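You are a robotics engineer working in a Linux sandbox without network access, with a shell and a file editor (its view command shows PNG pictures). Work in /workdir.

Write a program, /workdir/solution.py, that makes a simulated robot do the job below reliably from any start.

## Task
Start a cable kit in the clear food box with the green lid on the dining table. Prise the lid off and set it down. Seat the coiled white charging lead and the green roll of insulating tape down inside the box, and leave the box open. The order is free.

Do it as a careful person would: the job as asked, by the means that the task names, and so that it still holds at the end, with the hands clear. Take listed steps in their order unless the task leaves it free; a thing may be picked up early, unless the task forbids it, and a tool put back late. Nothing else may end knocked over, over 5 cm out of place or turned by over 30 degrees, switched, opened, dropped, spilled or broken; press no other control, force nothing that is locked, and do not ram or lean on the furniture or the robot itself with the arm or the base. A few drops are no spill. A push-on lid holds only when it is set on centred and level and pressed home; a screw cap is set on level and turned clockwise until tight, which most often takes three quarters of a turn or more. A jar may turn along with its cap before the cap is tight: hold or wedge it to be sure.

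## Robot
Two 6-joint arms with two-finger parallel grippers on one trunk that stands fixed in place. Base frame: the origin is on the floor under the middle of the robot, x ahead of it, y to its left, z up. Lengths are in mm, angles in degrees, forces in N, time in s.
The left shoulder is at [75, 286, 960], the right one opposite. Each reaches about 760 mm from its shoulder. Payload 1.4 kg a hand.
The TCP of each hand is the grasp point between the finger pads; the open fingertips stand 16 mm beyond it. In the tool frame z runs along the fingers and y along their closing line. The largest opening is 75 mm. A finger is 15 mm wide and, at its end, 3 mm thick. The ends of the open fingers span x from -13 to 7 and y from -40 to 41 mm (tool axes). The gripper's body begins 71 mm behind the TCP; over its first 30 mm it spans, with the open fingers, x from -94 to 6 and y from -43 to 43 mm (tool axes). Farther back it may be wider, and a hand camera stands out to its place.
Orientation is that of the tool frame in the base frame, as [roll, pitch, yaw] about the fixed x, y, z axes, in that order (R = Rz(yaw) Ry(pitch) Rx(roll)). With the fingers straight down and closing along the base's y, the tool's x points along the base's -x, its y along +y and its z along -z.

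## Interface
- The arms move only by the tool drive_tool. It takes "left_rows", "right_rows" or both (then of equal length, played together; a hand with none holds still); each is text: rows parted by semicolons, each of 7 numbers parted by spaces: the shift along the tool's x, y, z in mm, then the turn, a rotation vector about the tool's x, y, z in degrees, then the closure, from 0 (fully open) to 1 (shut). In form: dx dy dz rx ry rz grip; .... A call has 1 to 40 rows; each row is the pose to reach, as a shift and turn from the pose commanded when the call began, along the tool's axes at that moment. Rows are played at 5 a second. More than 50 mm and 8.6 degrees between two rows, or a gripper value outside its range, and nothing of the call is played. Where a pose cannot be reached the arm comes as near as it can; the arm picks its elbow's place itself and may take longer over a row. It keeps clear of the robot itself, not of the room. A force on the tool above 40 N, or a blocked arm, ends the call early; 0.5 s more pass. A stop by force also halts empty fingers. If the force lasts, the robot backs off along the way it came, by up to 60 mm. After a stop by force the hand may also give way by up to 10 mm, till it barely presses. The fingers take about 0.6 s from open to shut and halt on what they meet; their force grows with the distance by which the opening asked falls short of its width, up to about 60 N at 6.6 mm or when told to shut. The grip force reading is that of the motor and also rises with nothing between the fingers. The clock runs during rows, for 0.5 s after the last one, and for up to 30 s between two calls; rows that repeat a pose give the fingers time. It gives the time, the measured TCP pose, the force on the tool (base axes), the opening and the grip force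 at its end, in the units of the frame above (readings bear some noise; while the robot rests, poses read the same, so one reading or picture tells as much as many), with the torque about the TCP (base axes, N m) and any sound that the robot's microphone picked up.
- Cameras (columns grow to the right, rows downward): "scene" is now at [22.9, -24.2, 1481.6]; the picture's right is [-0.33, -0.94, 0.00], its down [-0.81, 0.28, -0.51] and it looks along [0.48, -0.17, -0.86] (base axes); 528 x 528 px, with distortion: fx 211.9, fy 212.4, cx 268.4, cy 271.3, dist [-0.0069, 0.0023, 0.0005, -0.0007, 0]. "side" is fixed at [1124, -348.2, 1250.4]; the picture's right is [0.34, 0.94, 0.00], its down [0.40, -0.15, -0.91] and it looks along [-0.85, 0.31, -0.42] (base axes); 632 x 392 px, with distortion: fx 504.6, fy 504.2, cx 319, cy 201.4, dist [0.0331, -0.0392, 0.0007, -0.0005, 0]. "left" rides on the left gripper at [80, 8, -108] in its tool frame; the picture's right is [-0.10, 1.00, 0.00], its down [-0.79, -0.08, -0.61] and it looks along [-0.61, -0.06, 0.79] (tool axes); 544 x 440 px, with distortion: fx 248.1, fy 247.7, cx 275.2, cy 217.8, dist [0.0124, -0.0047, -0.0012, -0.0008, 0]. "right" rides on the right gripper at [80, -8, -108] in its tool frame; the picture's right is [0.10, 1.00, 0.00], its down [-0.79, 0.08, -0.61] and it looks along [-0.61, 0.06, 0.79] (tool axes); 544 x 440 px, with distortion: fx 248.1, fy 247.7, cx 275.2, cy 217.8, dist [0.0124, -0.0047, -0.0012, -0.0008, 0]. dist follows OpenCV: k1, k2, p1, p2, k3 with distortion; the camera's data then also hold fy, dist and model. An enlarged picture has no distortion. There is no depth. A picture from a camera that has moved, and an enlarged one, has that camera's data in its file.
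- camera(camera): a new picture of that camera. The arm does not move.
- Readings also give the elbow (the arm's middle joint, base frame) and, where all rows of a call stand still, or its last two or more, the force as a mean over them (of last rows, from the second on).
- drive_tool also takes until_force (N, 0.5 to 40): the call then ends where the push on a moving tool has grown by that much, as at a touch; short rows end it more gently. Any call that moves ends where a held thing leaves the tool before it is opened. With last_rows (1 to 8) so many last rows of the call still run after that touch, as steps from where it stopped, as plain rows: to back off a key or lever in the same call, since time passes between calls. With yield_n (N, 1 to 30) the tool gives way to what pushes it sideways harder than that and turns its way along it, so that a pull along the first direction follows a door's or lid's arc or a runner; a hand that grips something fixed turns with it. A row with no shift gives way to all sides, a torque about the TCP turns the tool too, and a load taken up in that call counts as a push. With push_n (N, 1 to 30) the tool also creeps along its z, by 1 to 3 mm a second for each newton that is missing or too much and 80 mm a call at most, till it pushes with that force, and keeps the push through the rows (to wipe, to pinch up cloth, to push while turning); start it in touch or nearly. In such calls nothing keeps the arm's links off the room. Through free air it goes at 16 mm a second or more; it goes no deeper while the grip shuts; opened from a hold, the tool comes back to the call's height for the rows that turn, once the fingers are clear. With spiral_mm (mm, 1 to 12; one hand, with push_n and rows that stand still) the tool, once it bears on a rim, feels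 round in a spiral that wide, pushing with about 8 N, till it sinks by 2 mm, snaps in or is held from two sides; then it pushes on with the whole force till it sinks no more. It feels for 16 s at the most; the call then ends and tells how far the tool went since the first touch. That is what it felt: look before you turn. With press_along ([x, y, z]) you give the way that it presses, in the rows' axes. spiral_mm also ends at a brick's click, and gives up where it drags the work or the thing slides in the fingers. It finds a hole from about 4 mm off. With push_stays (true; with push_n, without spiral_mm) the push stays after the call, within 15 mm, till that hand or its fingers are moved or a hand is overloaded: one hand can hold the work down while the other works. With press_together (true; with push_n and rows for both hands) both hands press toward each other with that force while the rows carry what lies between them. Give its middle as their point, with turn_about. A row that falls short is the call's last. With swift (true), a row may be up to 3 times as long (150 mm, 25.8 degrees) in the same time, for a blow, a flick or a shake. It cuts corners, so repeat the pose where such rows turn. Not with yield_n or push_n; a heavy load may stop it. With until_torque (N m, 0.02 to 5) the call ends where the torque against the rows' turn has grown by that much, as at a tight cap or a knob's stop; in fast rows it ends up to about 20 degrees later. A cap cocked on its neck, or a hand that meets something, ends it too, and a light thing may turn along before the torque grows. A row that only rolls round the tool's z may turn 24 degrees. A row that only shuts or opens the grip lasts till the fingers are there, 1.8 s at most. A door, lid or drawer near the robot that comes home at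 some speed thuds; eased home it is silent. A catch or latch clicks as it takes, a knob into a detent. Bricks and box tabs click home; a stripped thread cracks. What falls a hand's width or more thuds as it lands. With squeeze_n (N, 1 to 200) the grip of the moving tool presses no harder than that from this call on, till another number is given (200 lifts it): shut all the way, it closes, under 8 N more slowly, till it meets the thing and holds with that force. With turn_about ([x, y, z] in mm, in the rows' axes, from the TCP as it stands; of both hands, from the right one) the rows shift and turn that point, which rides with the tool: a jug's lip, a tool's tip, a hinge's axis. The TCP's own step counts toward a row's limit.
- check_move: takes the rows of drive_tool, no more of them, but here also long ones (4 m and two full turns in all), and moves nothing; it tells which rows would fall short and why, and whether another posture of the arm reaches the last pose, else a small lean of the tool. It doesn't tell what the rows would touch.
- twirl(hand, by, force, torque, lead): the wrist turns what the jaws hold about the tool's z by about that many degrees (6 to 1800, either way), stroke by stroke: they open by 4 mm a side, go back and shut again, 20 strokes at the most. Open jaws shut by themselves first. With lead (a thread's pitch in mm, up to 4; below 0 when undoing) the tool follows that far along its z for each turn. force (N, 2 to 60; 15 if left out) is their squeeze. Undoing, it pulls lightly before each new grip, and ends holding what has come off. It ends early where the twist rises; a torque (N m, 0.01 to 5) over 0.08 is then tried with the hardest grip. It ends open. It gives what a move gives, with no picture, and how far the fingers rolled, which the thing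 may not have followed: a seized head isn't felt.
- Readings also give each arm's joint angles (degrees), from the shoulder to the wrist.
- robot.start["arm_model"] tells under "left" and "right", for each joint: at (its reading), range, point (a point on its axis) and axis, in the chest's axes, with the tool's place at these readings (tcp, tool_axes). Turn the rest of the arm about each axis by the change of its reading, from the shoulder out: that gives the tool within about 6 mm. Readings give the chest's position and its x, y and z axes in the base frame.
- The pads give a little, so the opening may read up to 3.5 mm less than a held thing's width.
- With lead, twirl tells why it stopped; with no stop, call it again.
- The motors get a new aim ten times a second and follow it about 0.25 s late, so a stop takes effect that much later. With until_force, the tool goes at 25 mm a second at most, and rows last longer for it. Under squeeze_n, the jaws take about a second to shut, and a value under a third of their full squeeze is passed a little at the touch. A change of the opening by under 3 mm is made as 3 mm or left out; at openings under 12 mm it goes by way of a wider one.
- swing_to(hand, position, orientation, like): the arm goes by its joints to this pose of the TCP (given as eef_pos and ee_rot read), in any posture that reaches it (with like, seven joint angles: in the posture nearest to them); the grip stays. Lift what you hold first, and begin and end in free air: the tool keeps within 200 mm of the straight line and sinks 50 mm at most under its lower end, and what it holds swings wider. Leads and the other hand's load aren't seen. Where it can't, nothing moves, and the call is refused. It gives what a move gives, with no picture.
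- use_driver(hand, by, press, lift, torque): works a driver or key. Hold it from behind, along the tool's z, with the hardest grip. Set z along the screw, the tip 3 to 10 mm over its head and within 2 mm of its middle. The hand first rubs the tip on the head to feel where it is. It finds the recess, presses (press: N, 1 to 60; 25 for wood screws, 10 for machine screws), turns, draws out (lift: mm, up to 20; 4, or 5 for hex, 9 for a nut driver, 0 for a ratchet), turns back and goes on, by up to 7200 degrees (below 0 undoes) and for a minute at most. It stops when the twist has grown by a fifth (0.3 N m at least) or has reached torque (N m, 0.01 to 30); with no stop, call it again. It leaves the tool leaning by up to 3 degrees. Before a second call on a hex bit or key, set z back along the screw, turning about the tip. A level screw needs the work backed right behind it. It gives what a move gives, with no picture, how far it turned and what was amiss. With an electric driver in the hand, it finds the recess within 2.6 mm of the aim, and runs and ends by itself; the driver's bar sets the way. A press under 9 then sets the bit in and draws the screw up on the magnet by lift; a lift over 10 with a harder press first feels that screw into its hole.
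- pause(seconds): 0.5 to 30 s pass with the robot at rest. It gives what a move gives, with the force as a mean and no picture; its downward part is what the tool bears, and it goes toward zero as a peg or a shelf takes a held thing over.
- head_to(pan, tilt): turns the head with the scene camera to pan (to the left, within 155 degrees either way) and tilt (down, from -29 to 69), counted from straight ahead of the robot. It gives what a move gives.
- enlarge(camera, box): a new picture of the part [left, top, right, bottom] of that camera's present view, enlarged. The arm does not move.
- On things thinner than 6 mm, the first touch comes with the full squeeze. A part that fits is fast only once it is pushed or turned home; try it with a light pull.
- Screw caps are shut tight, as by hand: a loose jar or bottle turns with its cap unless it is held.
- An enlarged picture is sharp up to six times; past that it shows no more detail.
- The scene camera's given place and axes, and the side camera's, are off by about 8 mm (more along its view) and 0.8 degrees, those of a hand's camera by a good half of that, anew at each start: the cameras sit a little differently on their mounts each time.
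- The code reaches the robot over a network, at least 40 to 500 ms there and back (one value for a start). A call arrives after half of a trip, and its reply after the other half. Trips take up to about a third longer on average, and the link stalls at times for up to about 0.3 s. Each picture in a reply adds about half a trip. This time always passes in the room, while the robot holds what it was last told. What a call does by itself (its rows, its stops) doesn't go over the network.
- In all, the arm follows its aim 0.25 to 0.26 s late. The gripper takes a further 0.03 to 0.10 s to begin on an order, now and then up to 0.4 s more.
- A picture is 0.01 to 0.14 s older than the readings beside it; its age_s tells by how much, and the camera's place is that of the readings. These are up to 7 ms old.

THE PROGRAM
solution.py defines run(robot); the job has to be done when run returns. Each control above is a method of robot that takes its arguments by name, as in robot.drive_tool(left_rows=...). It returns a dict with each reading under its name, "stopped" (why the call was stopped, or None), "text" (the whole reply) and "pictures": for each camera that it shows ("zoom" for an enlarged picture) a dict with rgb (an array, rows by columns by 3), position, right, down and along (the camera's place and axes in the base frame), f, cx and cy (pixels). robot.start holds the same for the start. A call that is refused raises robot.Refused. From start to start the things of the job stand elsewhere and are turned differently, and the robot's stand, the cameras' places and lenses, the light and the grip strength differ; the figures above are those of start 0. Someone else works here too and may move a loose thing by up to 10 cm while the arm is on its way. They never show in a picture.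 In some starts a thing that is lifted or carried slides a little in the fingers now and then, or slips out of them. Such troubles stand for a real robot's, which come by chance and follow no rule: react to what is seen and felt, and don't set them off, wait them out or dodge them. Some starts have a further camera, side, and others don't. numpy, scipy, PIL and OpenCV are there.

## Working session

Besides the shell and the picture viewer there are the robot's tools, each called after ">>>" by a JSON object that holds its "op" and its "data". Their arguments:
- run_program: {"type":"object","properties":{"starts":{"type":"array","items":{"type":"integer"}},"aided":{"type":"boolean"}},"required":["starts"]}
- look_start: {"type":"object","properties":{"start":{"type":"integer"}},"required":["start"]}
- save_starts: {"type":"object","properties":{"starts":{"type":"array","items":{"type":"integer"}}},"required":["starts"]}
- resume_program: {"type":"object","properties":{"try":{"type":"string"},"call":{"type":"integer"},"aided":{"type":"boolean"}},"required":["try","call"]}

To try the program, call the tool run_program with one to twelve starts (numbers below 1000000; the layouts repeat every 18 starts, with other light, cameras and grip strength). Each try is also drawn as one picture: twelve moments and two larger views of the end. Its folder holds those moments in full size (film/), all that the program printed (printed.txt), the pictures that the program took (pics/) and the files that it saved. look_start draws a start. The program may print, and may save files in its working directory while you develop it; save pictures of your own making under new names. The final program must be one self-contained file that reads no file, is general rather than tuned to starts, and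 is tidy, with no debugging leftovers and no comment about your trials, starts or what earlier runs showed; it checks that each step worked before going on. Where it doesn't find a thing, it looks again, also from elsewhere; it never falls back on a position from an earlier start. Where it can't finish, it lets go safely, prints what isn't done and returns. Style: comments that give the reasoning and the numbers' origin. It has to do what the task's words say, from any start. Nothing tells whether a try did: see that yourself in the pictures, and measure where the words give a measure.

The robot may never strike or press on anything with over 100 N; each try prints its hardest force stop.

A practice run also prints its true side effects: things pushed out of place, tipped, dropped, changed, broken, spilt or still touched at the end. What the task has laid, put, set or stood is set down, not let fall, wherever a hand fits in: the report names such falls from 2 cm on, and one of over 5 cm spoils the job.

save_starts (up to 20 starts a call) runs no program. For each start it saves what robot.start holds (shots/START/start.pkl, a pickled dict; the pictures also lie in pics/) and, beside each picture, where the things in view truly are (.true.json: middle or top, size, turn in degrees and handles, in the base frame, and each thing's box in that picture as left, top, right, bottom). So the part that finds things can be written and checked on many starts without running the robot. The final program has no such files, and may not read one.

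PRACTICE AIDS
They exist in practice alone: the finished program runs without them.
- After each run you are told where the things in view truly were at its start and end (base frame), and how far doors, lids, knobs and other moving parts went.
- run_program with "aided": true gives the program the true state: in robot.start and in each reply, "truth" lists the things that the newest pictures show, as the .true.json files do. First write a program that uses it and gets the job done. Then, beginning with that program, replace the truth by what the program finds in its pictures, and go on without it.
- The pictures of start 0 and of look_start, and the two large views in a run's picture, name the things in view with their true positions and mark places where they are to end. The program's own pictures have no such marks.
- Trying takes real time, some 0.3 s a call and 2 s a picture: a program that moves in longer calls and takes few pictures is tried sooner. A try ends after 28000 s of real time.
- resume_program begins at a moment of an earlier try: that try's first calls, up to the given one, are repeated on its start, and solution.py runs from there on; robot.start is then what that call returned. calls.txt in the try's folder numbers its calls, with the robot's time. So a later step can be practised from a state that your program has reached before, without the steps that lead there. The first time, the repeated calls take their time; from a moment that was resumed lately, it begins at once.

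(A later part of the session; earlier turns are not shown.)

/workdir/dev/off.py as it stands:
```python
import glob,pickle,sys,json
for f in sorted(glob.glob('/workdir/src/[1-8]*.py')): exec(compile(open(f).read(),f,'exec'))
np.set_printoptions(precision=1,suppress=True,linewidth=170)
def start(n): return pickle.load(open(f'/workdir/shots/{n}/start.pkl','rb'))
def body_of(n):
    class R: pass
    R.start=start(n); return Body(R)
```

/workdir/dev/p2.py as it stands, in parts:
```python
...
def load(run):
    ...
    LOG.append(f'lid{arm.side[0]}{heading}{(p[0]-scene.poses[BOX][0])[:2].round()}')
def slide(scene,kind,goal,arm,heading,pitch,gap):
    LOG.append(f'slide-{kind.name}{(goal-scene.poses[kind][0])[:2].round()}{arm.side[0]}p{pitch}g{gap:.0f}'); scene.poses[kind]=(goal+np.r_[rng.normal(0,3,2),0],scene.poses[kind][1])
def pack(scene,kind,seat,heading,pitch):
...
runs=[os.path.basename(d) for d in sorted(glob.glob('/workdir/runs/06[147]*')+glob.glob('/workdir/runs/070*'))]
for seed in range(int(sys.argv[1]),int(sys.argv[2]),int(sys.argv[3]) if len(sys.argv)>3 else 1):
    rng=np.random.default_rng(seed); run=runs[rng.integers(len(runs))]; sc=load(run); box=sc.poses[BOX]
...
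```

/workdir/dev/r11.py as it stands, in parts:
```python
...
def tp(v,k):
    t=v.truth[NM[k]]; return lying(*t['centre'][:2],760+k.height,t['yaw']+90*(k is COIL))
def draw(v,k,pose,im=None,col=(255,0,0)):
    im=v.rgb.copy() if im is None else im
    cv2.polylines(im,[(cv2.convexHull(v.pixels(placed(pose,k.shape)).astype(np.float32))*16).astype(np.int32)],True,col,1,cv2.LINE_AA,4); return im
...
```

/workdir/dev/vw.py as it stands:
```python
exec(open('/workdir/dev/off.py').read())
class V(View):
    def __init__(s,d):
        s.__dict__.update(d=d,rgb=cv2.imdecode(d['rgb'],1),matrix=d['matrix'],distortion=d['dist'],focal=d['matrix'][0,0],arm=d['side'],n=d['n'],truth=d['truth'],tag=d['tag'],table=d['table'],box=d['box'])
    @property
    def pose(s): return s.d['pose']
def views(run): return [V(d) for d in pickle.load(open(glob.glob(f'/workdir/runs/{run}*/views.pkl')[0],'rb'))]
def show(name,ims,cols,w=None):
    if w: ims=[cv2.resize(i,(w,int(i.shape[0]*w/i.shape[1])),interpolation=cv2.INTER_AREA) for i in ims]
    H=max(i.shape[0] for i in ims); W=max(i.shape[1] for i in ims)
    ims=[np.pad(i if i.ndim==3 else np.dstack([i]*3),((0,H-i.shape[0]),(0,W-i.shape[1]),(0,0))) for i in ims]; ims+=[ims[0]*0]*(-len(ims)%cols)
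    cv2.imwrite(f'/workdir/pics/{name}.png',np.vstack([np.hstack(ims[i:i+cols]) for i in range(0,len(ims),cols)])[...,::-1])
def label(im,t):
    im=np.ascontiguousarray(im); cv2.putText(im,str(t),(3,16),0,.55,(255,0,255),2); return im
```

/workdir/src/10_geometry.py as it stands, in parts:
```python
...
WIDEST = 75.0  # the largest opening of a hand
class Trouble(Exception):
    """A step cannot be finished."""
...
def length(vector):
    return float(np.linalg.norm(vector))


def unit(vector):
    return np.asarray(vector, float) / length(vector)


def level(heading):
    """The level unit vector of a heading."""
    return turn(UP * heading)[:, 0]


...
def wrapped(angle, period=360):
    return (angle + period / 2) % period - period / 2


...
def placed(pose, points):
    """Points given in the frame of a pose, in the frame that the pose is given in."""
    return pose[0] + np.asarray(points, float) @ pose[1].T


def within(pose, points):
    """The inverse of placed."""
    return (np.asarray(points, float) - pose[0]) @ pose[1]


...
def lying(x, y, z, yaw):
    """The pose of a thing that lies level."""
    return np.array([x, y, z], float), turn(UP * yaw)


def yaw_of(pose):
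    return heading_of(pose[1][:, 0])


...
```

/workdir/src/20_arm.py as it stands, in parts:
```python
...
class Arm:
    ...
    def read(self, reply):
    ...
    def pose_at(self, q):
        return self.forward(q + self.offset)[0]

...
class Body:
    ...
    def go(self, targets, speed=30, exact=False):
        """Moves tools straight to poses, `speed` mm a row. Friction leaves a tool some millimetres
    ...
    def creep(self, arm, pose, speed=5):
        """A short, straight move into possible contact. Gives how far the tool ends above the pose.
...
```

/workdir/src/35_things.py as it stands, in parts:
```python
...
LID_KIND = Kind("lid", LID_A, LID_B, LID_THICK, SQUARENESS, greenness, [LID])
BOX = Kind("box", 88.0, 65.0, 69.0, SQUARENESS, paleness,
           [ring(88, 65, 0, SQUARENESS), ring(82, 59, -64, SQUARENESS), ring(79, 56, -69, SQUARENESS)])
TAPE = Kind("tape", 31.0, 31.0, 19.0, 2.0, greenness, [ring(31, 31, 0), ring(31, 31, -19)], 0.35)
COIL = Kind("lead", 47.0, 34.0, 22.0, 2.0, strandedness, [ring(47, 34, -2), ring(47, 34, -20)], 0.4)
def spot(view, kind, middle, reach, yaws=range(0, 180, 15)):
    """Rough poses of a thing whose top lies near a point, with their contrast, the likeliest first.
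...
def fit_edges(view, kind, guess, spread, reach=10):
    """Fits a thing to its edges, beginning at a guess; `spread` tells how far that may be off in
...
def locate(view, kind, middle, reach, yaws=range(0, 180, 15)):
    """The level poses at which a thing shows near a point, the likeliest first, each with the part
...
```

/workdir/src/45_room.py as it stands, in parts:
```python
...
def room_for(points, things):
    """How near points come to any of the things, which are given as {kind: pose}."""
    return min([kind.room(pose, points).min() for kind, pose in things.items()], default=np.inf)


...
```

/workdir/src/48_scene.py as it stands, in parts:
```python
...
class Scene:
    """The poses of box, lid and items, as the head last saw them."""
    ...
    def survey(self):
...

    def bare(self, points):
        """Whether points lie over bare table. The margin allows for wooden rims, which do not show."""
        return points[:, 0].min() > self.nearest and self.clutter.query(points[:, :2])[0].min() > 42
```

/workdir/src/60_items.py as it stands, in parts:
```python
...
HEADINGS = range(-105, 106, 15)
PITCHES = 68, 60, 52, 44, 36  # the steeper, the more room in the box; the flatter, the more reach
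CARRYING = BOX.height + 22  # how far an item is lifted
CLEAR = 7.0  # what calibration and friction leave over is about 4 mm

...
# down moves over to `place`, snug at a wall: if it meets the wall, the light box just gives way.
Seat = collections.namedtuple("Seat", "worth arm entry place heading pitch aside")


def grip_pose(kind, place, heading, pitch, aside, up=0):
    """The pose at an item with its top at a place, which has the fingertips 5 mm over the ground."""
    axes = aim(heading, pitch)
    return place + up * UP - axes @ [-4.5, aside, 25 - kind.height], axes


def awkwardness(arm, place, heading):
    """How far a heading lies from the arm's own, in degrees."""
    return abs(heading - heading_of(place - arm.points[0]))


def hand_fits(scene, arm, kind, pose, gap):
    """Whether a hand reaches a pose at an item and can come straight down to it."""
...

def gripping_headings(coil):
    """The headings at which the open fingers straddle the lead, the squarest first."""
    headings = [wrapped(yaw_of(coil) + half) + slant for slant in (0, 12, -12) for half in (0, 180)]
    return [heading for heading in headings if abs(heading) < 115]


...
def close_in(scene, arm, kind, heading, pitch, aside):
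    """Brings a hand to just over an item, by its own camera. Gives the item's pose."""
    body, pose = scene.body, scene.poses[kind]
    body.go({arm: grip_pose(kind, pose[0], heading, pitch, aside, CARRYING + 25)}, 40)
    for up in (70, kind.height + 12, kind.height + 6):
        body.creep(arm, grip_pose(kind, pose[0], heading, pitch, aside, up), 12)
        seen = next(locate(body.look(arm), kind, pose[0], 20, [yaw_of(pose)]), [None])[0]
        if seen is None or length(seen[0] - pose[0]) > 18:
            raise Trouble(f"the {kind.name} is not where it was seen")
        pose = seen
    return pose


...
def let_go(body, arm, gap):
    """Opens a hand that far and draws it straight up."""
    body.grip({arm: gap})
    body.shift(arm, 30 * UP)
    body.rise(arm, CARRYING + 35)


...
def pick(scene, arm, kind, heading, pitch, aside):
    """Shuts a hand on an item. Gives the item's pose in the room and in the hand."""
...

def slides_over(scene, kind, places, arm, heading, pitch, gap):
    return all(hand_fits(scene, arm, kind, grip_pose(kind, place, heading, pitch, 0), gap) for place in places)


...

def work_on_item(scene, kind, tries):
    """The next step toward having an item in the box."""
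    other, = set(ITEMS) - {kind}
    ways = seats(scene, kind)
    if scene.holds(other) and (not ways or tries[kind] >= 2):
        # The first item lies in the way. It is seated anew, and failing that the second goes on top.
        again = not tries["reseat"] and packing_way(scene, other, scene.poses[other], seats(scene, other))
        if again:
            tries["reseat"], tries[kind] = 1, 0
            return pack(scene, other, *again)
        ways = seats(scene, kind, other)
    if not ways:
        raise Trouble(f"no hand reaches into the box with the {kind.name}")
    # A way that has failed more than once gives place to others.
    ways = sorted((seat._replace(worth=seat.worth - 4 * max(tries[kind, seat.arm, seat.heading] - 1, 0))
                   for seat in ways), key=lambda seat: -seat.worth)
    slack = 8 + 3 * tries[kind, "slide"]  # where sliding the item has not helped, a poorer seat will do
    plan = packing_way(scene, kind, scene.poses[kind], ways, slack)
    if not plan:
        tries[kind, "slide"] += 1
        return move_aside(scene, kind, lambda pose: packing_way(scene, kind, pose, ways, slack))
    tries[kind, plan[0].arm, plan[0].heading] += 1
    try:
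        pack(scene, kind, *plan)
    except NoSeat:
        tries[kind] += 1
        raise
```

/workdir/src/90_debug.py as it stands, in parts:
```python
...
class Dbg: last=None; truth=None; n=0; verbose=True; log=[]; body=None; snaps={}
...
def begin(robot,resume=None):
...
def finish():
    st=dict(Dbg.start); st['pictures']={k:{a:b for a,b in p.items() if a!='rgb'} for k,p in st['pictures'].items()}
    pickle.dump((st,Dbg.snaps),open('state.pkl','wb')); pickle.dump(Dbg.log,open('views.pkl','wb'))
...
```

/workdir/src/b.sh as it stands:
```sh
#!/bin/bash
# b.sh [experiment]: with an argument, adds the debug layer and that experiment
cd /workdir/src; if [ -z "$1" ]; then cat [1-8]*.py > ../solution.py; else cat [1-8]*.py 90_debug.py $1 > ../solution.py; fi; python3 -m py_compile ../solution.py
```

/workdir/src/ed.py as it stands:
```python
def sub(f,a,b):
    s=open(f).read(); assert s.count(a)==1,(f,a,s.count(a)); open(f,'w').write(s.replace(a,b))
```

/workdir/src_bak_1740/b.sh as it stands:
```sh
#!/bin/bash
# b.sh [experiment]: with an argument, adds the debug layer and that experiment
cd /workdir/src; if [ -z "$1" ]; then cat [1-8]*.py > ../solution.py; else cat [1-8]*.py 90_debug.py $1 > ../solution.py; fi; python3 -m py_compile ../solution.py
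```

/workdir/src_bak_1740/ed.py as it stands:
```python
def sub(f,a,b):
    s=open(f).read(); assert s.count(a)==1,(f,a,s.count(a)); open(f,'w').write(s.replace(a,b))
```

View /workdir/pics/t.png

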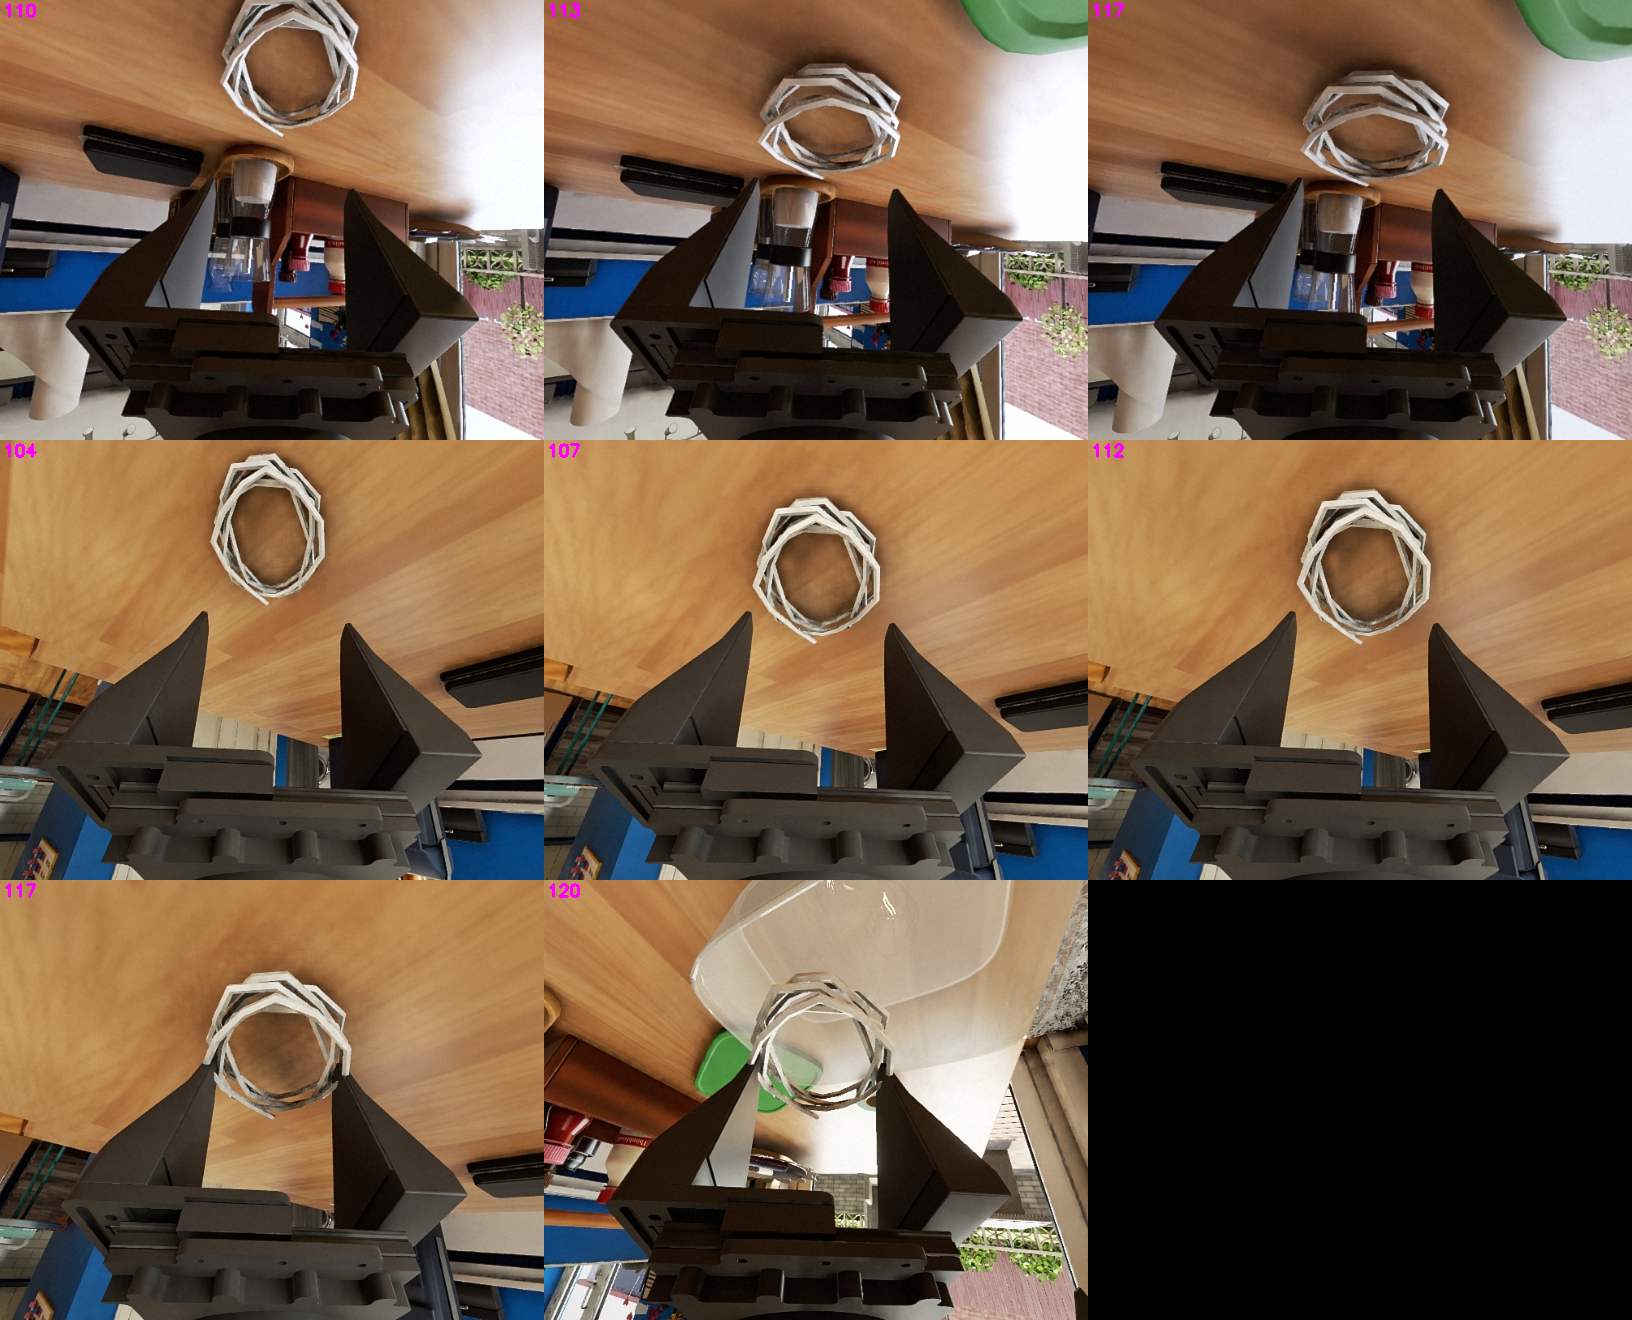

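```bash
cd /workdir/src; python3 - <<'EOF'
s=open('60_items.py').read()
a=s.index('def slides_over('); b=s.index('def work_on_item(')
s=s[:a]+'''def sliding_pose(kind, place, drag, up=0):
    return grip_pose(kind, place + drag.beyond * level(drag.heading), drag.heading, drag.pitch, 0, up)


def drags(scene, kind):
    """The ways in which an item can be drawn away from where it lies, the best first. Shut fingers
    catch in the tape's hole. The lead is gripped; where it lies too close to something for that, the
    pads' ends drag it, which takes steep fingers; and from the edge of reach it is raked in."""
    pose, arms = scene.poses[kind], scene.body.arms
    ways = list(itertools.product(arms, HEADINGS, PITCHES if kind is TAPE else PITCHES[:2], [0], [0]))
    if kind is COIL:
        ways += itertools.product(arms, gripping_headings(pose), PITCHES, [WIDEST], [0])
        for arm, heading, pitch in itertools.product(arms, range(-30, 31, 15), PITCHES[2:]):
            # The slanting fingers pass 5 mm behind the lead's upper edge.
            far_side = (kind.shape @ pose[1].T @ level(heading)).max()
            beyond = far_side + (kind.height - 5) / np.tan(np.radians(pitch)) + 5
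            if scene.bare(placed(lying(*pose[0], heading), [[beyond, 0, 0]]), 25):
                ways.append((arm, heading, pitch, RAKING_GAP, beyond))

    def cost(drag):
        stretch = length(pose[0] - drag.arm.points[0]) / 4 + awkwardness(drag.arm, pose[0], drag.heading)
        return stretch + abs(drag.pitch - 64) - drag.gap + 2 * drag.beyond

    return [drag for drag in sorted(map(Drag._make, ways), key=cost)
            if hand_fits(scene, drag.arm, kind, sliding_pose(kind, pose[0], drag), drag.gap)]


def draws(scene, kind, drag, shift):
    """Whether an item can be drawn by that much in that way. A rake pulls straight back only."""
    if drag.beyond and unit(shift) @ level(drag.heading) > -0.95:
        return False
    places = scene.poses[kind][0] + np.outer([1, 2 / 3, 1 / 3], shift)
    return all(hand_fits(scene, drag.arm, kind, sliding_pose(kind, place, drag), drag.gap) for place in places)


def slide(scene, kind, goal, drag):
    """Draws an item over the table to a place."""
    body, arm, gripping = scene.body, drag.arm, drag.gap == WIDEST
    arm.gap_command = drag.gap
    if gripping:
        start = pick(scene, arm, kind, drag.heading, drag.pitch, 0)[0][0]
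    else:
        start = close_in(scene, arm, kind, drag.heading, drag.pitch, 0)[0]
        for up in (kind.height + 6, 0) if drag.beyond else (kind.height - 13,):
            body.creep(arm, sliding_pose(kind, start, drag, up))
    shift = (goal - start) * [1, 1, 0]
    bearing, axes = arm.pose_at(arm.command)  # the command's lead keeps the fingers down
    try:
        body.go({arm: (bearing + shift, axes)}, 8)
        if gripping:
            body.creep(arm, sliding_pose(kind, start + shift, drag, -2))
        scene.poses[kind] = goal, scene.poses[kind][1]
    finally:
        let_go(body, arm, drag.gap)


def move_aside(scene, kind, suits):
    """Slides an item over the table to the nearest pose that suits."""
    ways = drags(scene, kind)
    if not ways:
        raise Trouble(f"the {kind.name} is out of reach")
    start, axes = scene.poses[kind]
    others, outline = scene.others(kind), kind.shape[::4] @ axes.T
    least = min(room_for(start + outline, others) - 1, 12)
    for shift in sorted(itertools.product(range(-240, 241, 20), repeat=2), key=length)[1:]:
        # It is drawn 15 mm farther than it has to, as it lags behind the fingers.
        enough, goal = (start + np.r_[shift, 0] * (1 + more / length(shift)) for more in (0, 15))
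        if (room_for(goal + outline, others) > 20 and scene.bare(goal + outline)
                and room_for(np.linspace(start, goal, 12)[:, None] + outline, others) > least):
            drag = next((drag for drag in ways if draws(scene, kind, drag, goal - start)), None)
            if drag and suits((enough, axes)) and suits((goal, axes)):
                return slide(scene, kind, goal, drag)
    raise Trouble(f"there is no room to move the {kind.name}")


'''+s[b:]
s=s.replace('''Seat = collections.namedtuple("Seat", "worth arm entry place heading pitch aside")
''','''Seat = collections.namedtuple("Seat", "worth arm entry place heading pitch aside")
# A way to slide an item: the fingers, at that opening, come down `beyond` its middle.
Drag = collections.namedtuple("Drag", "arm heading pitch gap beyond")
''')
s=s.replace('''CLEAR = 7.0 ''','''RAKING_GAP = 30.0  # two fingertips this far apart keep the lead from turning away
CLEAR = 7.0 ''')
open('60_items.py','w').write(s)
from ed import sub
sub('48_scene.py','''    def bare(self, points):
        """Whether points lie over bare table. The margin allows for wooden rims, which do not show."""
        return points[:, 0].min() > self.nearest and self.clutter.query(points[:, :2])[0].min() > 42''','''    def bare(self, points, margin=42):
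        """Whether points lie over bare table. The margin allows for wooden rims, which do not show."""
        return points[:, 0].min() > self.nearest and self.clutter.query(points[:, :2])[0].min() > margin''')
sub('../dev/p2.py','''def slide(scene,kind,goal,arm,heading,pitch,gap):
''','''def slide(scene,kind,goal,drag):
    arm,heading,pitch,gap,beyond=drag
''')
sub('../dev/p2.py','''for seed in range(int(sys.argv[1]),int(sys.argv[2]),int(sys.argv[3]) if len(sys.argv)>3 else 1):''','''for seed in eval(sys.argv[1]):''')
EOF
cd ..; export OMP_NUM_THREADS=1 OPENBLAS_NUM_THREADS=1; (timeout 500 python3 dev/p2.py "28,59,75,82,100,94" > /tmp/mc0.txt 2>&1 &) ; timeout 500 python3 dev/p2.py "108,113,124,138,176,179" > /tmp/mc1.txt 2>&1; sleep 15; cat /tmp/mc0.txt /tmp/mc1.txt| cut -c1-300; python3 - <<'EOF'
import pickle
for r in ('067_start49',):
    s=pickle.load(open(f'/workdir/runs/{r}/scenes.pkl','rb'))[0]
    for n,v in s.items(): print(n,v['covered'],{k:p[0].round() for k,p in v['poses'].items()})
EOF
```

```text
FAIL 28 51 box [586. -46.] tape [140. 276.] coil [ 157. -213.] 59 4s prisel51 lidl90[  0. 180.] !the lead is out of reach !the lead is out of reach !the lead is out of reach
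OK 59 41 box [531.  51.] tape [ 88. 186.] coil [ 163. -299.] 77 7s prisel51 lidr90[   0. -180.] slide-lead[-74. -25.]rp36g30 pack-leadrw29p52 pack-tapelw35p68
FAIL 75 51 box [586. -46.] tape [-69. 236.] coil [ 103. -135.] 156 3s priser51 lidl86[100. 180.] !the lead is out of reach !the lead is out of reach !the lead is out of reach
FAIL 82 53 box [533.   8.] tape [ 71. 151.] coil [ 208. -292.] 93 6s prisel51 lidr90[   0. -180.] !the lead is out of reach !the lead is out of reach !the lead is out of reach
FAIL 100 41 box [531.  51.] tape [ 98. 152.] coil [ 210. -190.] 113 5s prisel51 lidr90[   0. -180.] !the lead is out of reach !the lead is out of reach !the lead is out of reach
OK 94 37 box [535.  -3.] tape [ 28. 303.] coil [ 139. -259.] 90 12s prisel51 lidl90[180. 160.] slide-lead[-75.   0.]rp60g0 pack-leadrw34p60 pack-tapelw35p68
OK 108 17 box [532.   7.] tape [ 30. 186.] coil [ 141. -232.] 96 12s prisel51 lidl90[180. 120.] slide-lead[-95.   0.]rp44g30 pack-leadrw34p60 pack-tapelw35p68
FAIL 113 43 box [482.  56.] tape [-70. 138.] coil [ 252. -197.] 88 7s priser51 lidr90[   0. -180.] !the lead is out of reach !the lead is out of reach !the lead is out of reach
OK 124 55 box [537.  -1.] tape [ 57. 294.] coil [ 153. -284.] 80 10s prisel51 lidr90[   0. -180.] slide-lead[-93. -47.]rp36g30 pack-leadrw29p60 pack-tapelw35p68
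FAIL 138 51 box [586. -46.] tape [ 57. 216.] coil [ 132. -150.] 65 4s prisel51 lidl90[  0. 340.] !the lead is out of reach !the lead is out of reach !the lead is out of reach
OK 176 42 box [526.  57.] tape [-70. 287.] coil [ 170. -305.] 126 5s prisel51 lidr90[   0. -180.] slide-lead[-55.   0.]rp36g30 pack-leadrw30p52 pack-tapelw35p68
OK 179 71 box [531.   6.] tape [ 82. 236.] coil [ 137. -241.] 78 8s prisel51 lidl90[  0. 340.] slide-lead[-55.   0.]rp60g0 pack-leadrw33p60 pack-tapelw35p68
34 True {'lid': array([535., -67., 836.]), 'box': array([535., -67., 832.]), 'lead': array([ 611., -197.,  785.]), 'tape': array([573., 152., 782.])}
67 True {'lid': array([533., -68., 836.]), 'box': array([533., -68., 832.]), 'lead': array([ 611., -197.,  785.]), 'tape': array([573., 152., 782.])}
100 False {'lid': array([716.,  45., 772.]), 'box': array([529., -75., 832.]), 'lead': array([ 611., -197.,  785.]), 'tape': array([573., 152., 782.])}
140 False {'lid': array([716.,  45., 772.]), 'box': array([539., -78., 832.]), 'lead': array([570., -73., 789.]), 'tape': array([573., 152., 782.])}
177 False {'lid': array([716.,  45., 772.]), 'box': array([537., -77., 832.]), 'lead': array([566., -73., 789.]), 'tape': array([490., -60., 786.])}
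```

```bash
cd /workdir/src; python3 - <<'EOF'
from ed import sub
sub('60_items.py','''def gripping_headings(coil):
    """The headings at which the open fingers straddle the lead, the squarest first."""
    headings = [wrapped(yaw_of(coil) + half) + slant for slant in (0, 12, -12) for half in (0, 180)]
''','''def gripping_headings(coil, slants=(0, 12, -12)):
    """The headings at which the open fingers straddle the lead, the squarest first."""
    headings = [wrapped(yaw_of(coil) + half) + slant for slant in slants for half in (0, 180)]
''')
sub('60_items.py','gripping_headings(pose), PITCHES, [WIDEST], [0])','gripping_headings(pose, (0, 10, -10, 20, -20)), PITCHES, [WIDEST], [0])')
sub('60_items.py','''        return stretch + abs(drag.pitch - 64) - drag.gap + 2 * drag.beyond
''','''        slant = abs(wrapped(drag.heading - yaw_of(pose), 180))
        return stretch + abs(drag.pitch - 64) + (2 * slant - 75 if drag.gap == WIDEST else drag.beyond)
''')
EOF
cat > x31.py <<'EOF'
RES=('067_start49',100)
def run(robot):
    body=begin(robot,RES); Dbg.verbose=False
    st=pickle.load(open(f'/workdir/runs/{RES[0]}/scenes.pkl','rb'))[0][RES[1]]
    sc=Scene(body,st['poses']['lid']); sc.poses={k:st['poses'][k.name] for k in (LID_KIND,BOX,COIL,TAPE)}; sc.sealed=sc.covered=False; sc.nearest=st['nearest']
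    try:
        sc.survey()
        for pitch,shift in ((36,[-55,-15,0]),(44,[-55,0,0])):
            ds=[d for d in drags(sc,COIL) if d.beyond and d.pitch==pitch and draws(sc,COIL,d,np.array(shift,float))]
            print([d[1:] for d in ds]); 
            slide(sc,COIL,sc.poses[COIL][0]+shift,ds[0]); g=sc.poses[COIL][0]; sc.survey(); print('goal',g,'seen',sc.poses[COIL][0],yaw_of(sc.poses[COIL]))
    finally: finish()
EOF
./b.sh x31.py
```

```text
(no output)
```

>>> {"op": "resume_program", "data": {"try": "067_start49", "call": 100, "aided": true}}

```text
start 49: the program crashed; ended at 146 s after 12 calls; force stops 0; side effects: none; picture: runs/071_start49/film.png
truly, at the start (base frame, mm): food box middle [530.0, -50.0, 795.0], turned 0.0 degrees; coiled charging lead middle [606.0, -179.0, 771.0], turned -2.0 degrees; food box top [530.0, -50.0, 764.0], turned 0.0 degrees; insulating tape middle [565.0, 171.0, 769.0], turned -175.0 degrees; lid middle [530.0, -50.0, 828.0], turned 0.0 degrees
truly, at the end (base frame, mm): food box middle [526.0, -59.0, 795.0], turned 3.0 degrees; coiled charging lead middle [606.0, -179.0, 771.0], turned -2.0 degrees; food box top [526.0, -59.0, 764.0], turned 3.0 degrees; insulating tape middle [565.0, 171.0, 769.0], turned -175.0 degrees; salt mill middle [853.0, -144.0, 810.0], turned -90.0 degrees; salt mill top middle [853.0, -144.0, 881.0], turned to 0.0 degrees (shut 0.0, open 360.0); lid middle [710.0, 66.0, 765.0], turned 30.0 degrees; mill tray middle [898.0, -138.0, 767.0], turned -82.0 degrees; wallet flap middle [922.0, -255.0, 780.0], turned to -0.0 degrees (shut 0.0, open 175.0); wallet middle [922.0, -255.0, 766.0], turned -86.0 degrees; chilli sauce bottle middle [902.0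, -32.0, 829.0], turned -30.0 degrees; lid middle [902.0, -32.0, 886.0], turned -30.0 degrees; pepper mill middle [942.0, -132.0, 810.0], turned -90.0 degrees; pepper mill top middle [942.0, -132.0, 881.0], turned to 0.0 degrees (shut 0.0, open 360.0); mayonnaise bottle middle [902.0, 53.0, 847.0], turned -40.0 degrees; vinegar bottle middle [958.0, -14.0, 842.0], turned -50.0 degrees
truly, parts that move: salt mill top turns from 0 (shut) to 360 (open) degrees: 0 at the start, 0 to 0 on the way, 0 at the end; pepper mill top turns from 0 (shut) to 360 (open) degrees: 0 at the start, 0 to 0 on the way, 0 at the end; wallet flap turns from 0 (shut) to 175 (open) degrees: -0 at the start, -0 to -0 on the way, -0 at the end
box [526, -59, 795] y3 t0 | coil [606, -179, 771] y-2 t0 | tape [565, 171, 769] y-175 t0
[(15, 36, 30.0, np.float64(64.91269152157955)), (0, 36, 30.0, np.float64(62.77949542139644)), (30, 36, 30.0, np.float64(68.1261587994791))]
[107] r [ 603.3 -199.5  901.6] F[-6 -2  0] g30   lid [710, 66, 765] y30 t0
Traceback (most recent call last):
  File "solution.py", line 1720, in run
    slide(sc,COIL,sc.poses[COIL][0]+shift,ds[0]); g=sc.poses[COIL][0]; sc.survey(); print('goal',g,'seen',sc.poses[COIL][0],yaw_of(sc.poses[COIL]))
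    ~~~~~^^^^^^^^^^^^^^^^^^^^^^^^^^^^^^^^^^^^^^^
  File "solution.py", line 1490, in slide
    start = close_in(scene, arm, kind, drag.heading, drag.pitch, 0)[0]
            ~~~~~~~~^^^^^^^^^^^^^^^^^^^^^^^^^^^^^^^^^^^^^^^^^^^^^^^
  File "solution.py", line 1358, in close_in
    raise Trouble(f"the {kind.name} is not where it was seen")
<run_path>.Trouble: the lead is not where it was seen
```

```bash
cd /workdir/src; python3 - <<'EOF'
from ed import sub
sub('60_items.py','''    for up in (70, kind.height + 12, kind.height + 6):
''','''    highest = min(70, 2 * pitch - 26)  # a flat hand's camera does not see far down
    for up in (highest, kind.height + 12, kind.height + 6):
''')
EOF
./b.sh x31.py
```

```text
(no output)
```

>>> {"op": "resume_program", "data": {"try": "067_start49", "call": 100, "aided": true}}

```text
start 49: the program crashed; ended at 146 s after 12 calls; force stops 0; side effects: none; picture: runs/072_start49/film.png
truly, at the start (base frame, mm): food box middle [530.0, -50.0, 795.0], turned 0.0 degrees; coiled charging lead middle [606.0, -179.0, 771.0], turned -2.0 degrees; food box top [530.0, -50.0, 764.0], turned 0.0 degrees; insulating tape middle [565.0, 171.0, 769.0], turned -175.0 degrees; lid middle [530.0, -50.0, 828.0], turned 0.0 degrees
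truly, at the end (base frame, mm): food box middle [526.0, -59.0, 795.0], turned 3.0 degrees; coiled charging lead middle [606.0, -179.0, 771.0], turned -2.0 degrees; food box top [526.0, -59.0, 764.0], turned 3.0 degrees; insulating tape middle [565.0, 171.0, 769.0], turned -175.0 degrees; salt mill middle [853.0, -144.0, 810.0], turned -90.0 degrees; salt mill top middle [853.0, -144.0, 881.0], turned to 0.0 degrees (shut 0.0, open 360.0); lid middle [710.0, 66.0, 765.0], turned 30.0 degrees; mill tray middle [898.0, -138.0, 767.0], turned -82.0 degrees; wallet flap middle [922.0, -255.0, 780.0], turned to -0.0 degrees (shut 0.0, open 175.0); wallet middle [922.0, -255.0, 766.0], turned -86.0 degrees; chilli sauce bottle middle [902.0, -32.0, 829.0], turned -30.0 degrees; lid middle [902.0, -32.0, 886.0], turned -30.0 degrees; pepper mill middle [942.0, -132.0, 810.0], turned -90.0 degrees; pepper mill top middle [942.0, -132.0, 881.0], turned to 0.0 degrees (shut 0.0, open 360.0); mayonnaise bottle middle [902.0, 53.0, 847.0], turned -40.0 degrees; vinegar bottle middle [958.0, -14.0, 842.0], turned -50.0 degrees
truly, parts that move: salt mill top turns from 0 (shut) to 360 (open) degrees: 0 at the start, 0 to 0 on the way, 0 at the end; pepper mill top turns from 0 (shut) to 360 (open) degrees: 0 at the start, 0 to 0 on the way, 0 at the end; wallet flap turns from 0 (shut) to 175 (open) degrees: -0 at the start, -0 to -0 on the way, -0 at the end
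box [526, -59, 795] y3 t0 | coil [606, -179, 771] y-2 t0 | tape [565, 171, 769] y-175 t0
[(15, 36, 30.0, np.float64(64.91194279421576)), (0, 36, 30.0, np.float64(62.77895678984342)), (30, 36, 30.0, np.float64(68.12502932891722))]
[107] r [ 604.1 -199.3  902.2] F[-4 -1  0] g30   lid [710, 66, 765] y30 t0
Traceback (most recent call last):
  File "solution.py", line 1721, in run
    slide(sc,COIL,sc.poses[COIL][0]+shift,ds[0]); g=sc.poses[COIL][0]; sc.survey(); print('goal',g,'seen',sc.poses[COIL][0],yaw_of(sc.poses[COIL]))
    ~~~~~^^^^^^^^^^^^^^^^^^^^^^^^^^^^^^^^^^^^^^^
  File "solution.py", line 1491, in slide
    start = close_in(scene, arm, kind, drag.heading, drag.pitch, 0)[0]
            ~~~~~~~~^^^^^^^^^^^^^^^^^^^^^^^^^^^^^^^^^^^^^^^^^^^^^^^
  File "solution.py", line 1359, in close_in
    raise Trouble(f"the {kind.name} is not where it was seen")
<run_path>.Trouble: the lead is not where it was seen
```

```bash
cd /workdir; cat > dev/q2.py <<'EOF'
exec(open('/workdir/dev/r11.py').read().split("if __name__")[0])
ims=[]
for r in sys.argv[1:]:
  for v in views(r):
    if v.tag=='close_in':
        t=tp(v,COIL); t=(t[0]+[5,-18,3],t[1])
        print(v.n,v.d['hand'][0],v.pose[0],[(round(c,3),p[0].round()) for c,p in spot(v,COIL,t[0],20,[yaw_of(t)])],[(p[0].round(),round(s,2)) for p,s in locate(v,COIL,t[0],20,[yaw_of(t)])], fit_edges(v,COIL,t,[8,8,4,1.5,1.5,10])[1])
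        ims.append(label(draw(v,COIL,t),v.n))
show('t',ims,3,544)
EOF
python3 dev/q2.py 071_start49 072_start49
```

```text
110 [ 607.8 -197.5  854.4] [ 486.5 -234.   850.8] [(np.float32(0.06), array([ 608., -198.,  785.]))] [(array([ 607., -198.,  783.]), np.float64(0.76))] 0.7714285714285715
112 [ 598.8 -199.9  816.3] [ 477.6 -236.3  814.5] [] [] 0.8083333333333333
110 [ 607.5 -197.9  830.4] [ 486.2 -234.9  827.3] [(np.float32(0.078), array([ 610., -198.,  785.]))] [(array([ 610., -197.,  784.]), np.float64(0.81))] 0.8
112 [ 604.5 -197.5  816. ] [ 483.6 -234.2  813.7] [] [] 0.7833333333333333
```

View /workdir/pics/t.png

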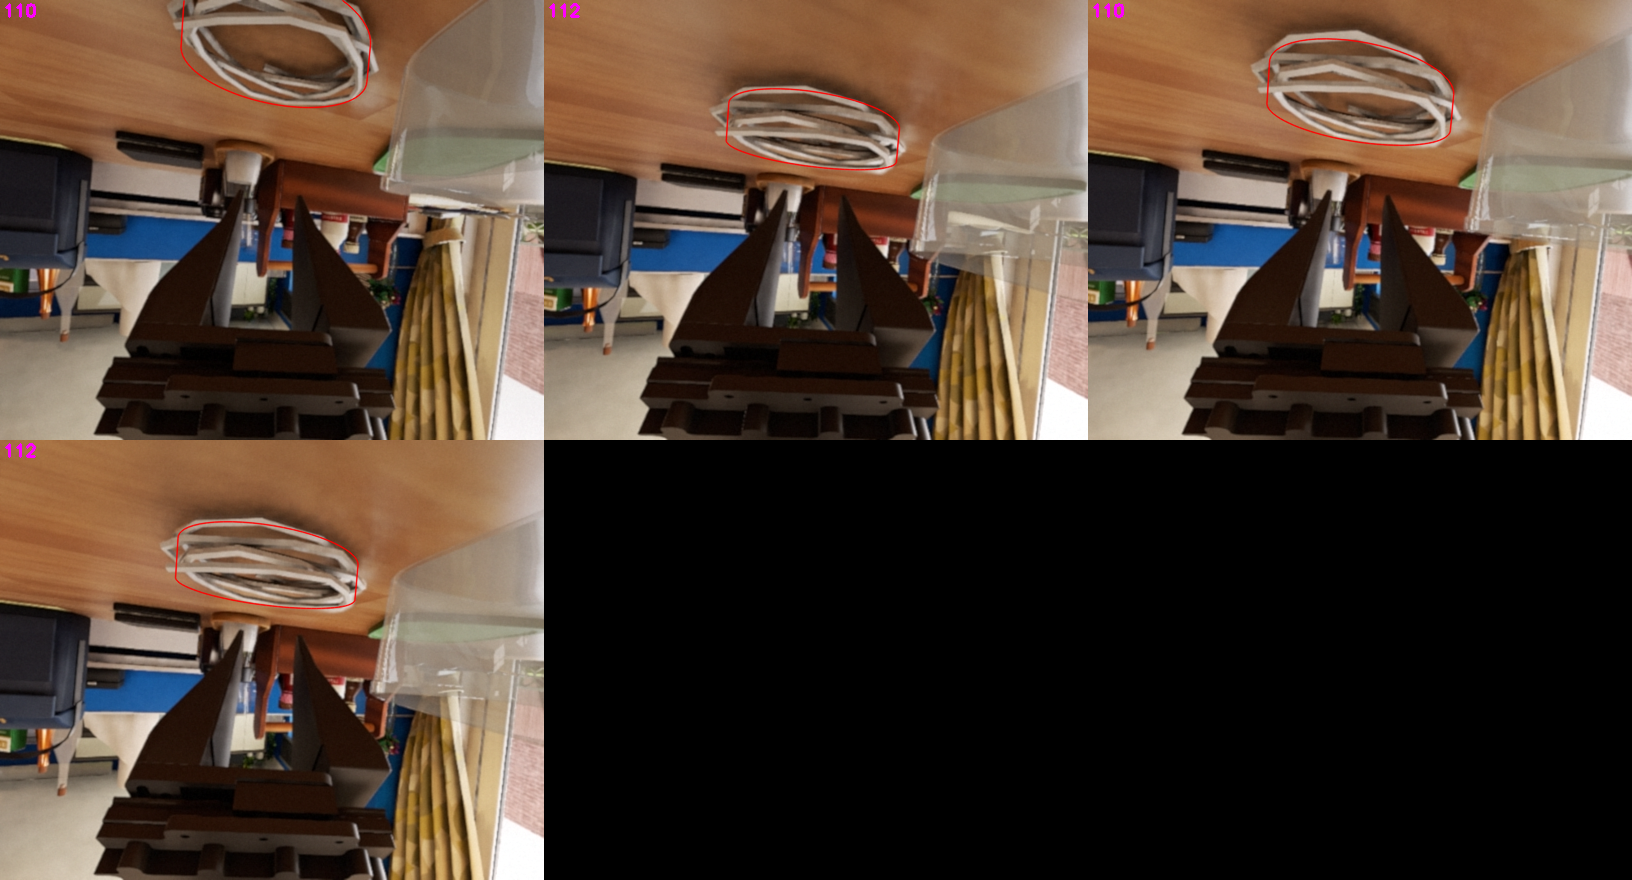

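```bash
cd /workdir/src; python3 - <<'EOF'
from ed import sub
sub('60_items.py','''    highest = min(70, 2 * pitch - 26)  # a flat hand's camera does not see far down
    for up in (highest, kind.height + 12, kind.height + 6):
''','''    # The camera of the flattest hand has to stay higher, to see the hole in the item.
    for up in (70, kind.height + 12, kind.height + 6) if pitch > min(PITCHES) else (62, 48):
''')
EOF
./b.sh x31.py
```

```text
(no output)
```

>>> {"op": "resume_program", "data": {"try": "067_start49", "call": 100, "aided": true}}

```text
start 49: the program ran to its end; ended at 207 s after 54 calls; force stops 0; side effects: none; picture: runs/073_start49/film.png
truly, at the start (base frame, mm): food box middle [530.0, -50.0, 795.0], turned 0.0 degrees; coiled charging lead middle [606.0, -179.0, 771.0], turned -2.0 degrees; food box top [530.0, -50.0, 764.0], turned 0.0 degrees; insulating tape middle [565.0, 171.0, 769.0], turned -175.0 degrees; lid middle [530.0, -50.0, 828.0], turned 0.0 degrees
truly, at the end (base frame, mm): food box middle [526.0, -59.0, 795.0], turned 3.0 degrees; coiled charging lead middle [537.0, -189.0, 771.0], turned -4.0 degrees; food box top [526.0, -59.0, 764.0], turned 3.0 degrees; insulating tape middle [565.0, 171.0, 769.0], turned -175.0 degrees
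truly, parts that move: salt mill top turns from 0 (shut) to 360 (open) degrees: 0 at the start, 0 to 0 on the way, 0 at the end; pepper mill top turns from 0 (shut) to 360 (open) degrees: 0 at the start, 0 to 0 on the way, 0 at the end; wallet flap turns from 0 (shut) to 175 (open) degrees: -0 at the start, -0 to -0 on the way, -0 at the end
box [526, -59, 795] y3 t0 | coil [606, -179, 771] y-2 t0 | tape [565, 171, 769] y-175 t0
[(15, 36, 30.0, np.float64(64.91194279421576)), (0, 36, 30.0, np.float64(62.77895678984342)), (30, 36, 30.0, np.float64(68.12502932891722))]
[107] r [ 603.2 -199.4  901.6] F[-6 -2  0] g30   lid [710, 66, 765] y30 t0
[116] r [ 617.9 -191.9  778.7] F[ 5  1 -1] g30   coil [573, -186, 771] y-2 t0
[118] r [ 614.5 -193.5  802.6] F[ 4  1 -2] g30   coil [572, -186, 771] y-2 t0
goal [ 555.7 -211.6  784.9] seen [ 576.3 -202.7  784.9] 80.2302880750544
[(15, 44, 30.0, np.float64(59.187541706227975)), (0, 44, 30.0, np.float64(57.033393401774376)), (-15, 44, 30.0, np.float64(56.70702612129047))]
[142] r [ 580.  -188.7  778.9] F[ 5  0 -1] g30   coil [541, -188, 771] y-3 t0
[143] r [ 579.9 -188.7  778.8] F[4 0 0] g29   coil [540, -188, 771] y-3 t0
[144] r [ 571.3 -189.7  797.6] F[ 1  0 -2] g30   coil [537, -189, 771] y-4 t0
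goal [ 521.3 -202.7  784.9] seen [ 541.6 -205.1  784.9] 75.77121737666377
```

```bash
cd /workdir; cat > dev/q3.py <<'EOF'
exec(open('/workdir/dev/vw.py').read())
import os
for d in sorted(glob.glob('/workdir/runs/06[147]*')+glob.glob('/workdir/runs/070*')):
    L=pickle.load(open(d+'/views.pkl','rb')); scs=pickle.load(open(d+'/scenes.pkl','rb'))[0]
    lid0=scs[min(scs)]['poses']['lid'][0]; off=lid0-[0,0,5]-np.array(L[0]['truth']['lid']['centre'])
    o=[]
    for v in L:
        if v['tag'] in('held_item','held_lid'):
            n='lid' if v['tag']=='held_lid' else 'coiled charging lead' if v['gap']>40 else 'insulating tape'
            t=v['truth'][n]; rel=within(v['hand'],np.array(t['centre'])+off)
            o.append(f"{n[:3]} {rel.round().astype(int)} t{t['tilt']} g{v['gap']:.0f}")
    print(os.path.basename(d)[9:],' | '.join(o))
EOF
python3 dev/q3.py
```

```text
17 lid [-1  6 83] t5 g8 | lid [ 3 11 84] t8 g8 | lid [  5  14 103] t14 g8 | lid [  4  -4 107] t10 g8 | lid [ 4  7 87] t2 g8 | lid [ 2 13 84] t7 g8 | lid [ 5 -1 88] t11 g8 | lid [ 7 11 86] t9 g8 | lid [ 5 10 87] t2 g8 | lid [ 5 11 84] t9 g8
37 lid [ 0 -7 86] t2 g8 | lid [ 2 -2 84] t16 g8 | coi [0 8 7] t2 g65 | coi [ 2 -4 13] t5 g64 | ins [ -2 -25   8] t2 g15 | ins [ -1 -23  10] t0 g15
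38 lid [ 0 -6 84] t1 g8 | lid [ 3 -9 86] t11 g8 | coi [-6 -1  6] t1 g67 | coi [ 1 -5  5] t1 g67 | ins [-3 22 10] t2 g15 | ins [-4 23 11] t1 g15
39 lid [ 2 -4 84] t2 g8 | lid [ 7 -2 87] t15 g8 | coi [-2  3 11] t1 g67 | coi [ 1 -2 11] t1 g67 | ins [-1 22 15] t1 g14 | ins [ 3 26 20] t4 g14
40 lid [-4 -6 89] t1 g8 | lid [-1 -2 88] t14 g8 | coi [-1  0 10] t1 g67 | coi [ 3 -2  6] t1 g67 | ins [  0 -28  10] t1 g15 | ins [ -2 -25  11] t1 g15
42 lid [ 3 -3 87] t3 g8 | lid [ 9 -8 87] t13 g8 | coi [ 6 -1  8] t1 g67 | coi [-1  1 10] t0 g67 | ins [ -7 -23  12] t2 g15 | ins [ -4 -21  12] t0 g15
43 lid [ 0 -6 86] t2 g9 | lid [ 0 -9 91] t11 g9 | coi [2 2 8] t1 g66 | coi [ 2 -2  9] t3 g66 | ins [-8 20 14] t1 g15 | ins [-3 24 13] t0 g15
44 lid [-4 -7 85] t1 g9 | lid [ 0 -9 92] t11 g9 | coi [ 4  2 13] t1 g66 | coi [ 2 -3 14] t2 g66 | ins [-12  24  10] t2 g15 | ins [-8 23  9] t1 g15
45 lid [ 1 -7 86] t1 g9 | lid [ 0 -9 88] t10 g9 | coi [ 0  2 10] t1 g67 | coi [ 0 -2 11] t1 g67 | ins [-7 18 12] t2 g15 | ins [-3 22 11] t2 g15
46 lid [ 3  1 89] t5 g8 | lid [ 3  6 93] t14 g8 | coi [2 9 8] t1 g66 | coi [ 6 -3 10] t2 g66 | ins [-1 26  8] t1 g16 | ins [-4 23 10] t2 g16
47 lid [ 2 -9 84] t2 g8 | lid [  7 -10  75] t12 g8 | coi [-8  6  9] t2 g67 | coi [ 0 -3  8] t1 g67 | ins [ 6 19  0] t1 g15 | ins [ 0 21  7] t1 g15
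48 lid [ 0  5 86] t2 g9 | lid [ 1  7 87] t11 g9 | coi [-3 -1 13] t1 g67 | coi [ 1 -2 13] t3 g67 | ins [ 0 21 12] t2 g15 | ins [-1 21 13] t5 g14
41 lid [-3  8 86] t2 g8 | lid [ 1 11 92] t11 g8
49 lid [ 0 -6 88] t2 g8 | lid [ 3 -4 80] t12 g8 | coi [ 1 -4 13] t1 g64 | coi [ 5 -2 12] t2 g64 | ins [ 3 17  7] t2 g15 | ins [-3 20 12] t7 g15
50 lid [ 0 -3 87] t2 g8 | lid [ 2 -6 85] t13 g8 | coi [0 7 7] t1 g66 | coi [ 4 -6  7] t1 g66 | ins [ 0 20  9] t2 g15 | ins [-1 21 10] t1 g15
51 lid [ 0 -7 85] t1 g8 | lid [ 0 -8 88] t15 g8 | coi [4 5 5] t2 g65 | coi [3 1 7] t9 g65 | ins [ -2 -24  13] t2 g15 | ins [  0 -21  12] t1 g15
52 lid [ 0 -8 88] t2 g8 | lid [  2 -12  90] t11 g8 | coi [-1  0  9] t1 g64 | coi [3 1 7] t7 g64 | ins [ -2 -26  14] t1 g15 | ins [  2 -23  13] t6 g15
53 lid [ 4 13 84] t18 g8 | lid [ 6 11 87] t28 g8
41 lid [ 4 -5 85] t1 g9 | lid [ 6 -6 88] t12 g9 | coi [  7 -13   6] t1 g66 | coi [ 4 -7  6] t1 g66 | ins [ -1 -26  13] t2 g15 | ins [  3 -26  13] t0 g15
53 lid [ 0  5 86] t2 g8 | lid [ 1  8 84] t11 g8 | coi [7 3 8] t1 g65 | coi [ 9 -2  9] t1 g65 | ins [ -8 -19   9] t2 g15 | ins [ -4 -19   8] t0 g15
54 lid [ 0 -8 85] t1 g8 | lid [  0 -10  88] t11 g8 | coi [3 5 8] t2 g66 | coi [ 1 -4 11] t2 g66 | ins [ -4 -21  11] t2 g14 | ins [ -1 -21  11] t3 g14
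55 lid [ 0 -6 86] t1 g9 | lid [ 1 -6 86] t12 g9 | coi [ 3  9 10] t2 g65 | coi [ 2 -5 13] t2 g65 | ins [ -2 -25  10] t2 g15 | ins [ -2 -22  11] t0 g15
56 lid [ 0 -8 84] t1 g9 | lid [  4 -10  84] t10 g9 | coi [-5 -1  7] t2 g67 | coi [ 1 -3  5] t1 g67 | ins [-1 22 10] t2 g15 | ins [-4 24 11] t1 g15
71 lid [ 1  7 86] t1 g8 | lid [ 2  8 82] t12 g8 | coi [4 0 2] t1 g67 | coi [ 6 -2  3] t0 g67 | ins [-4 20 11] t1 g15 | ins [-3 23 12] t6 g15
```

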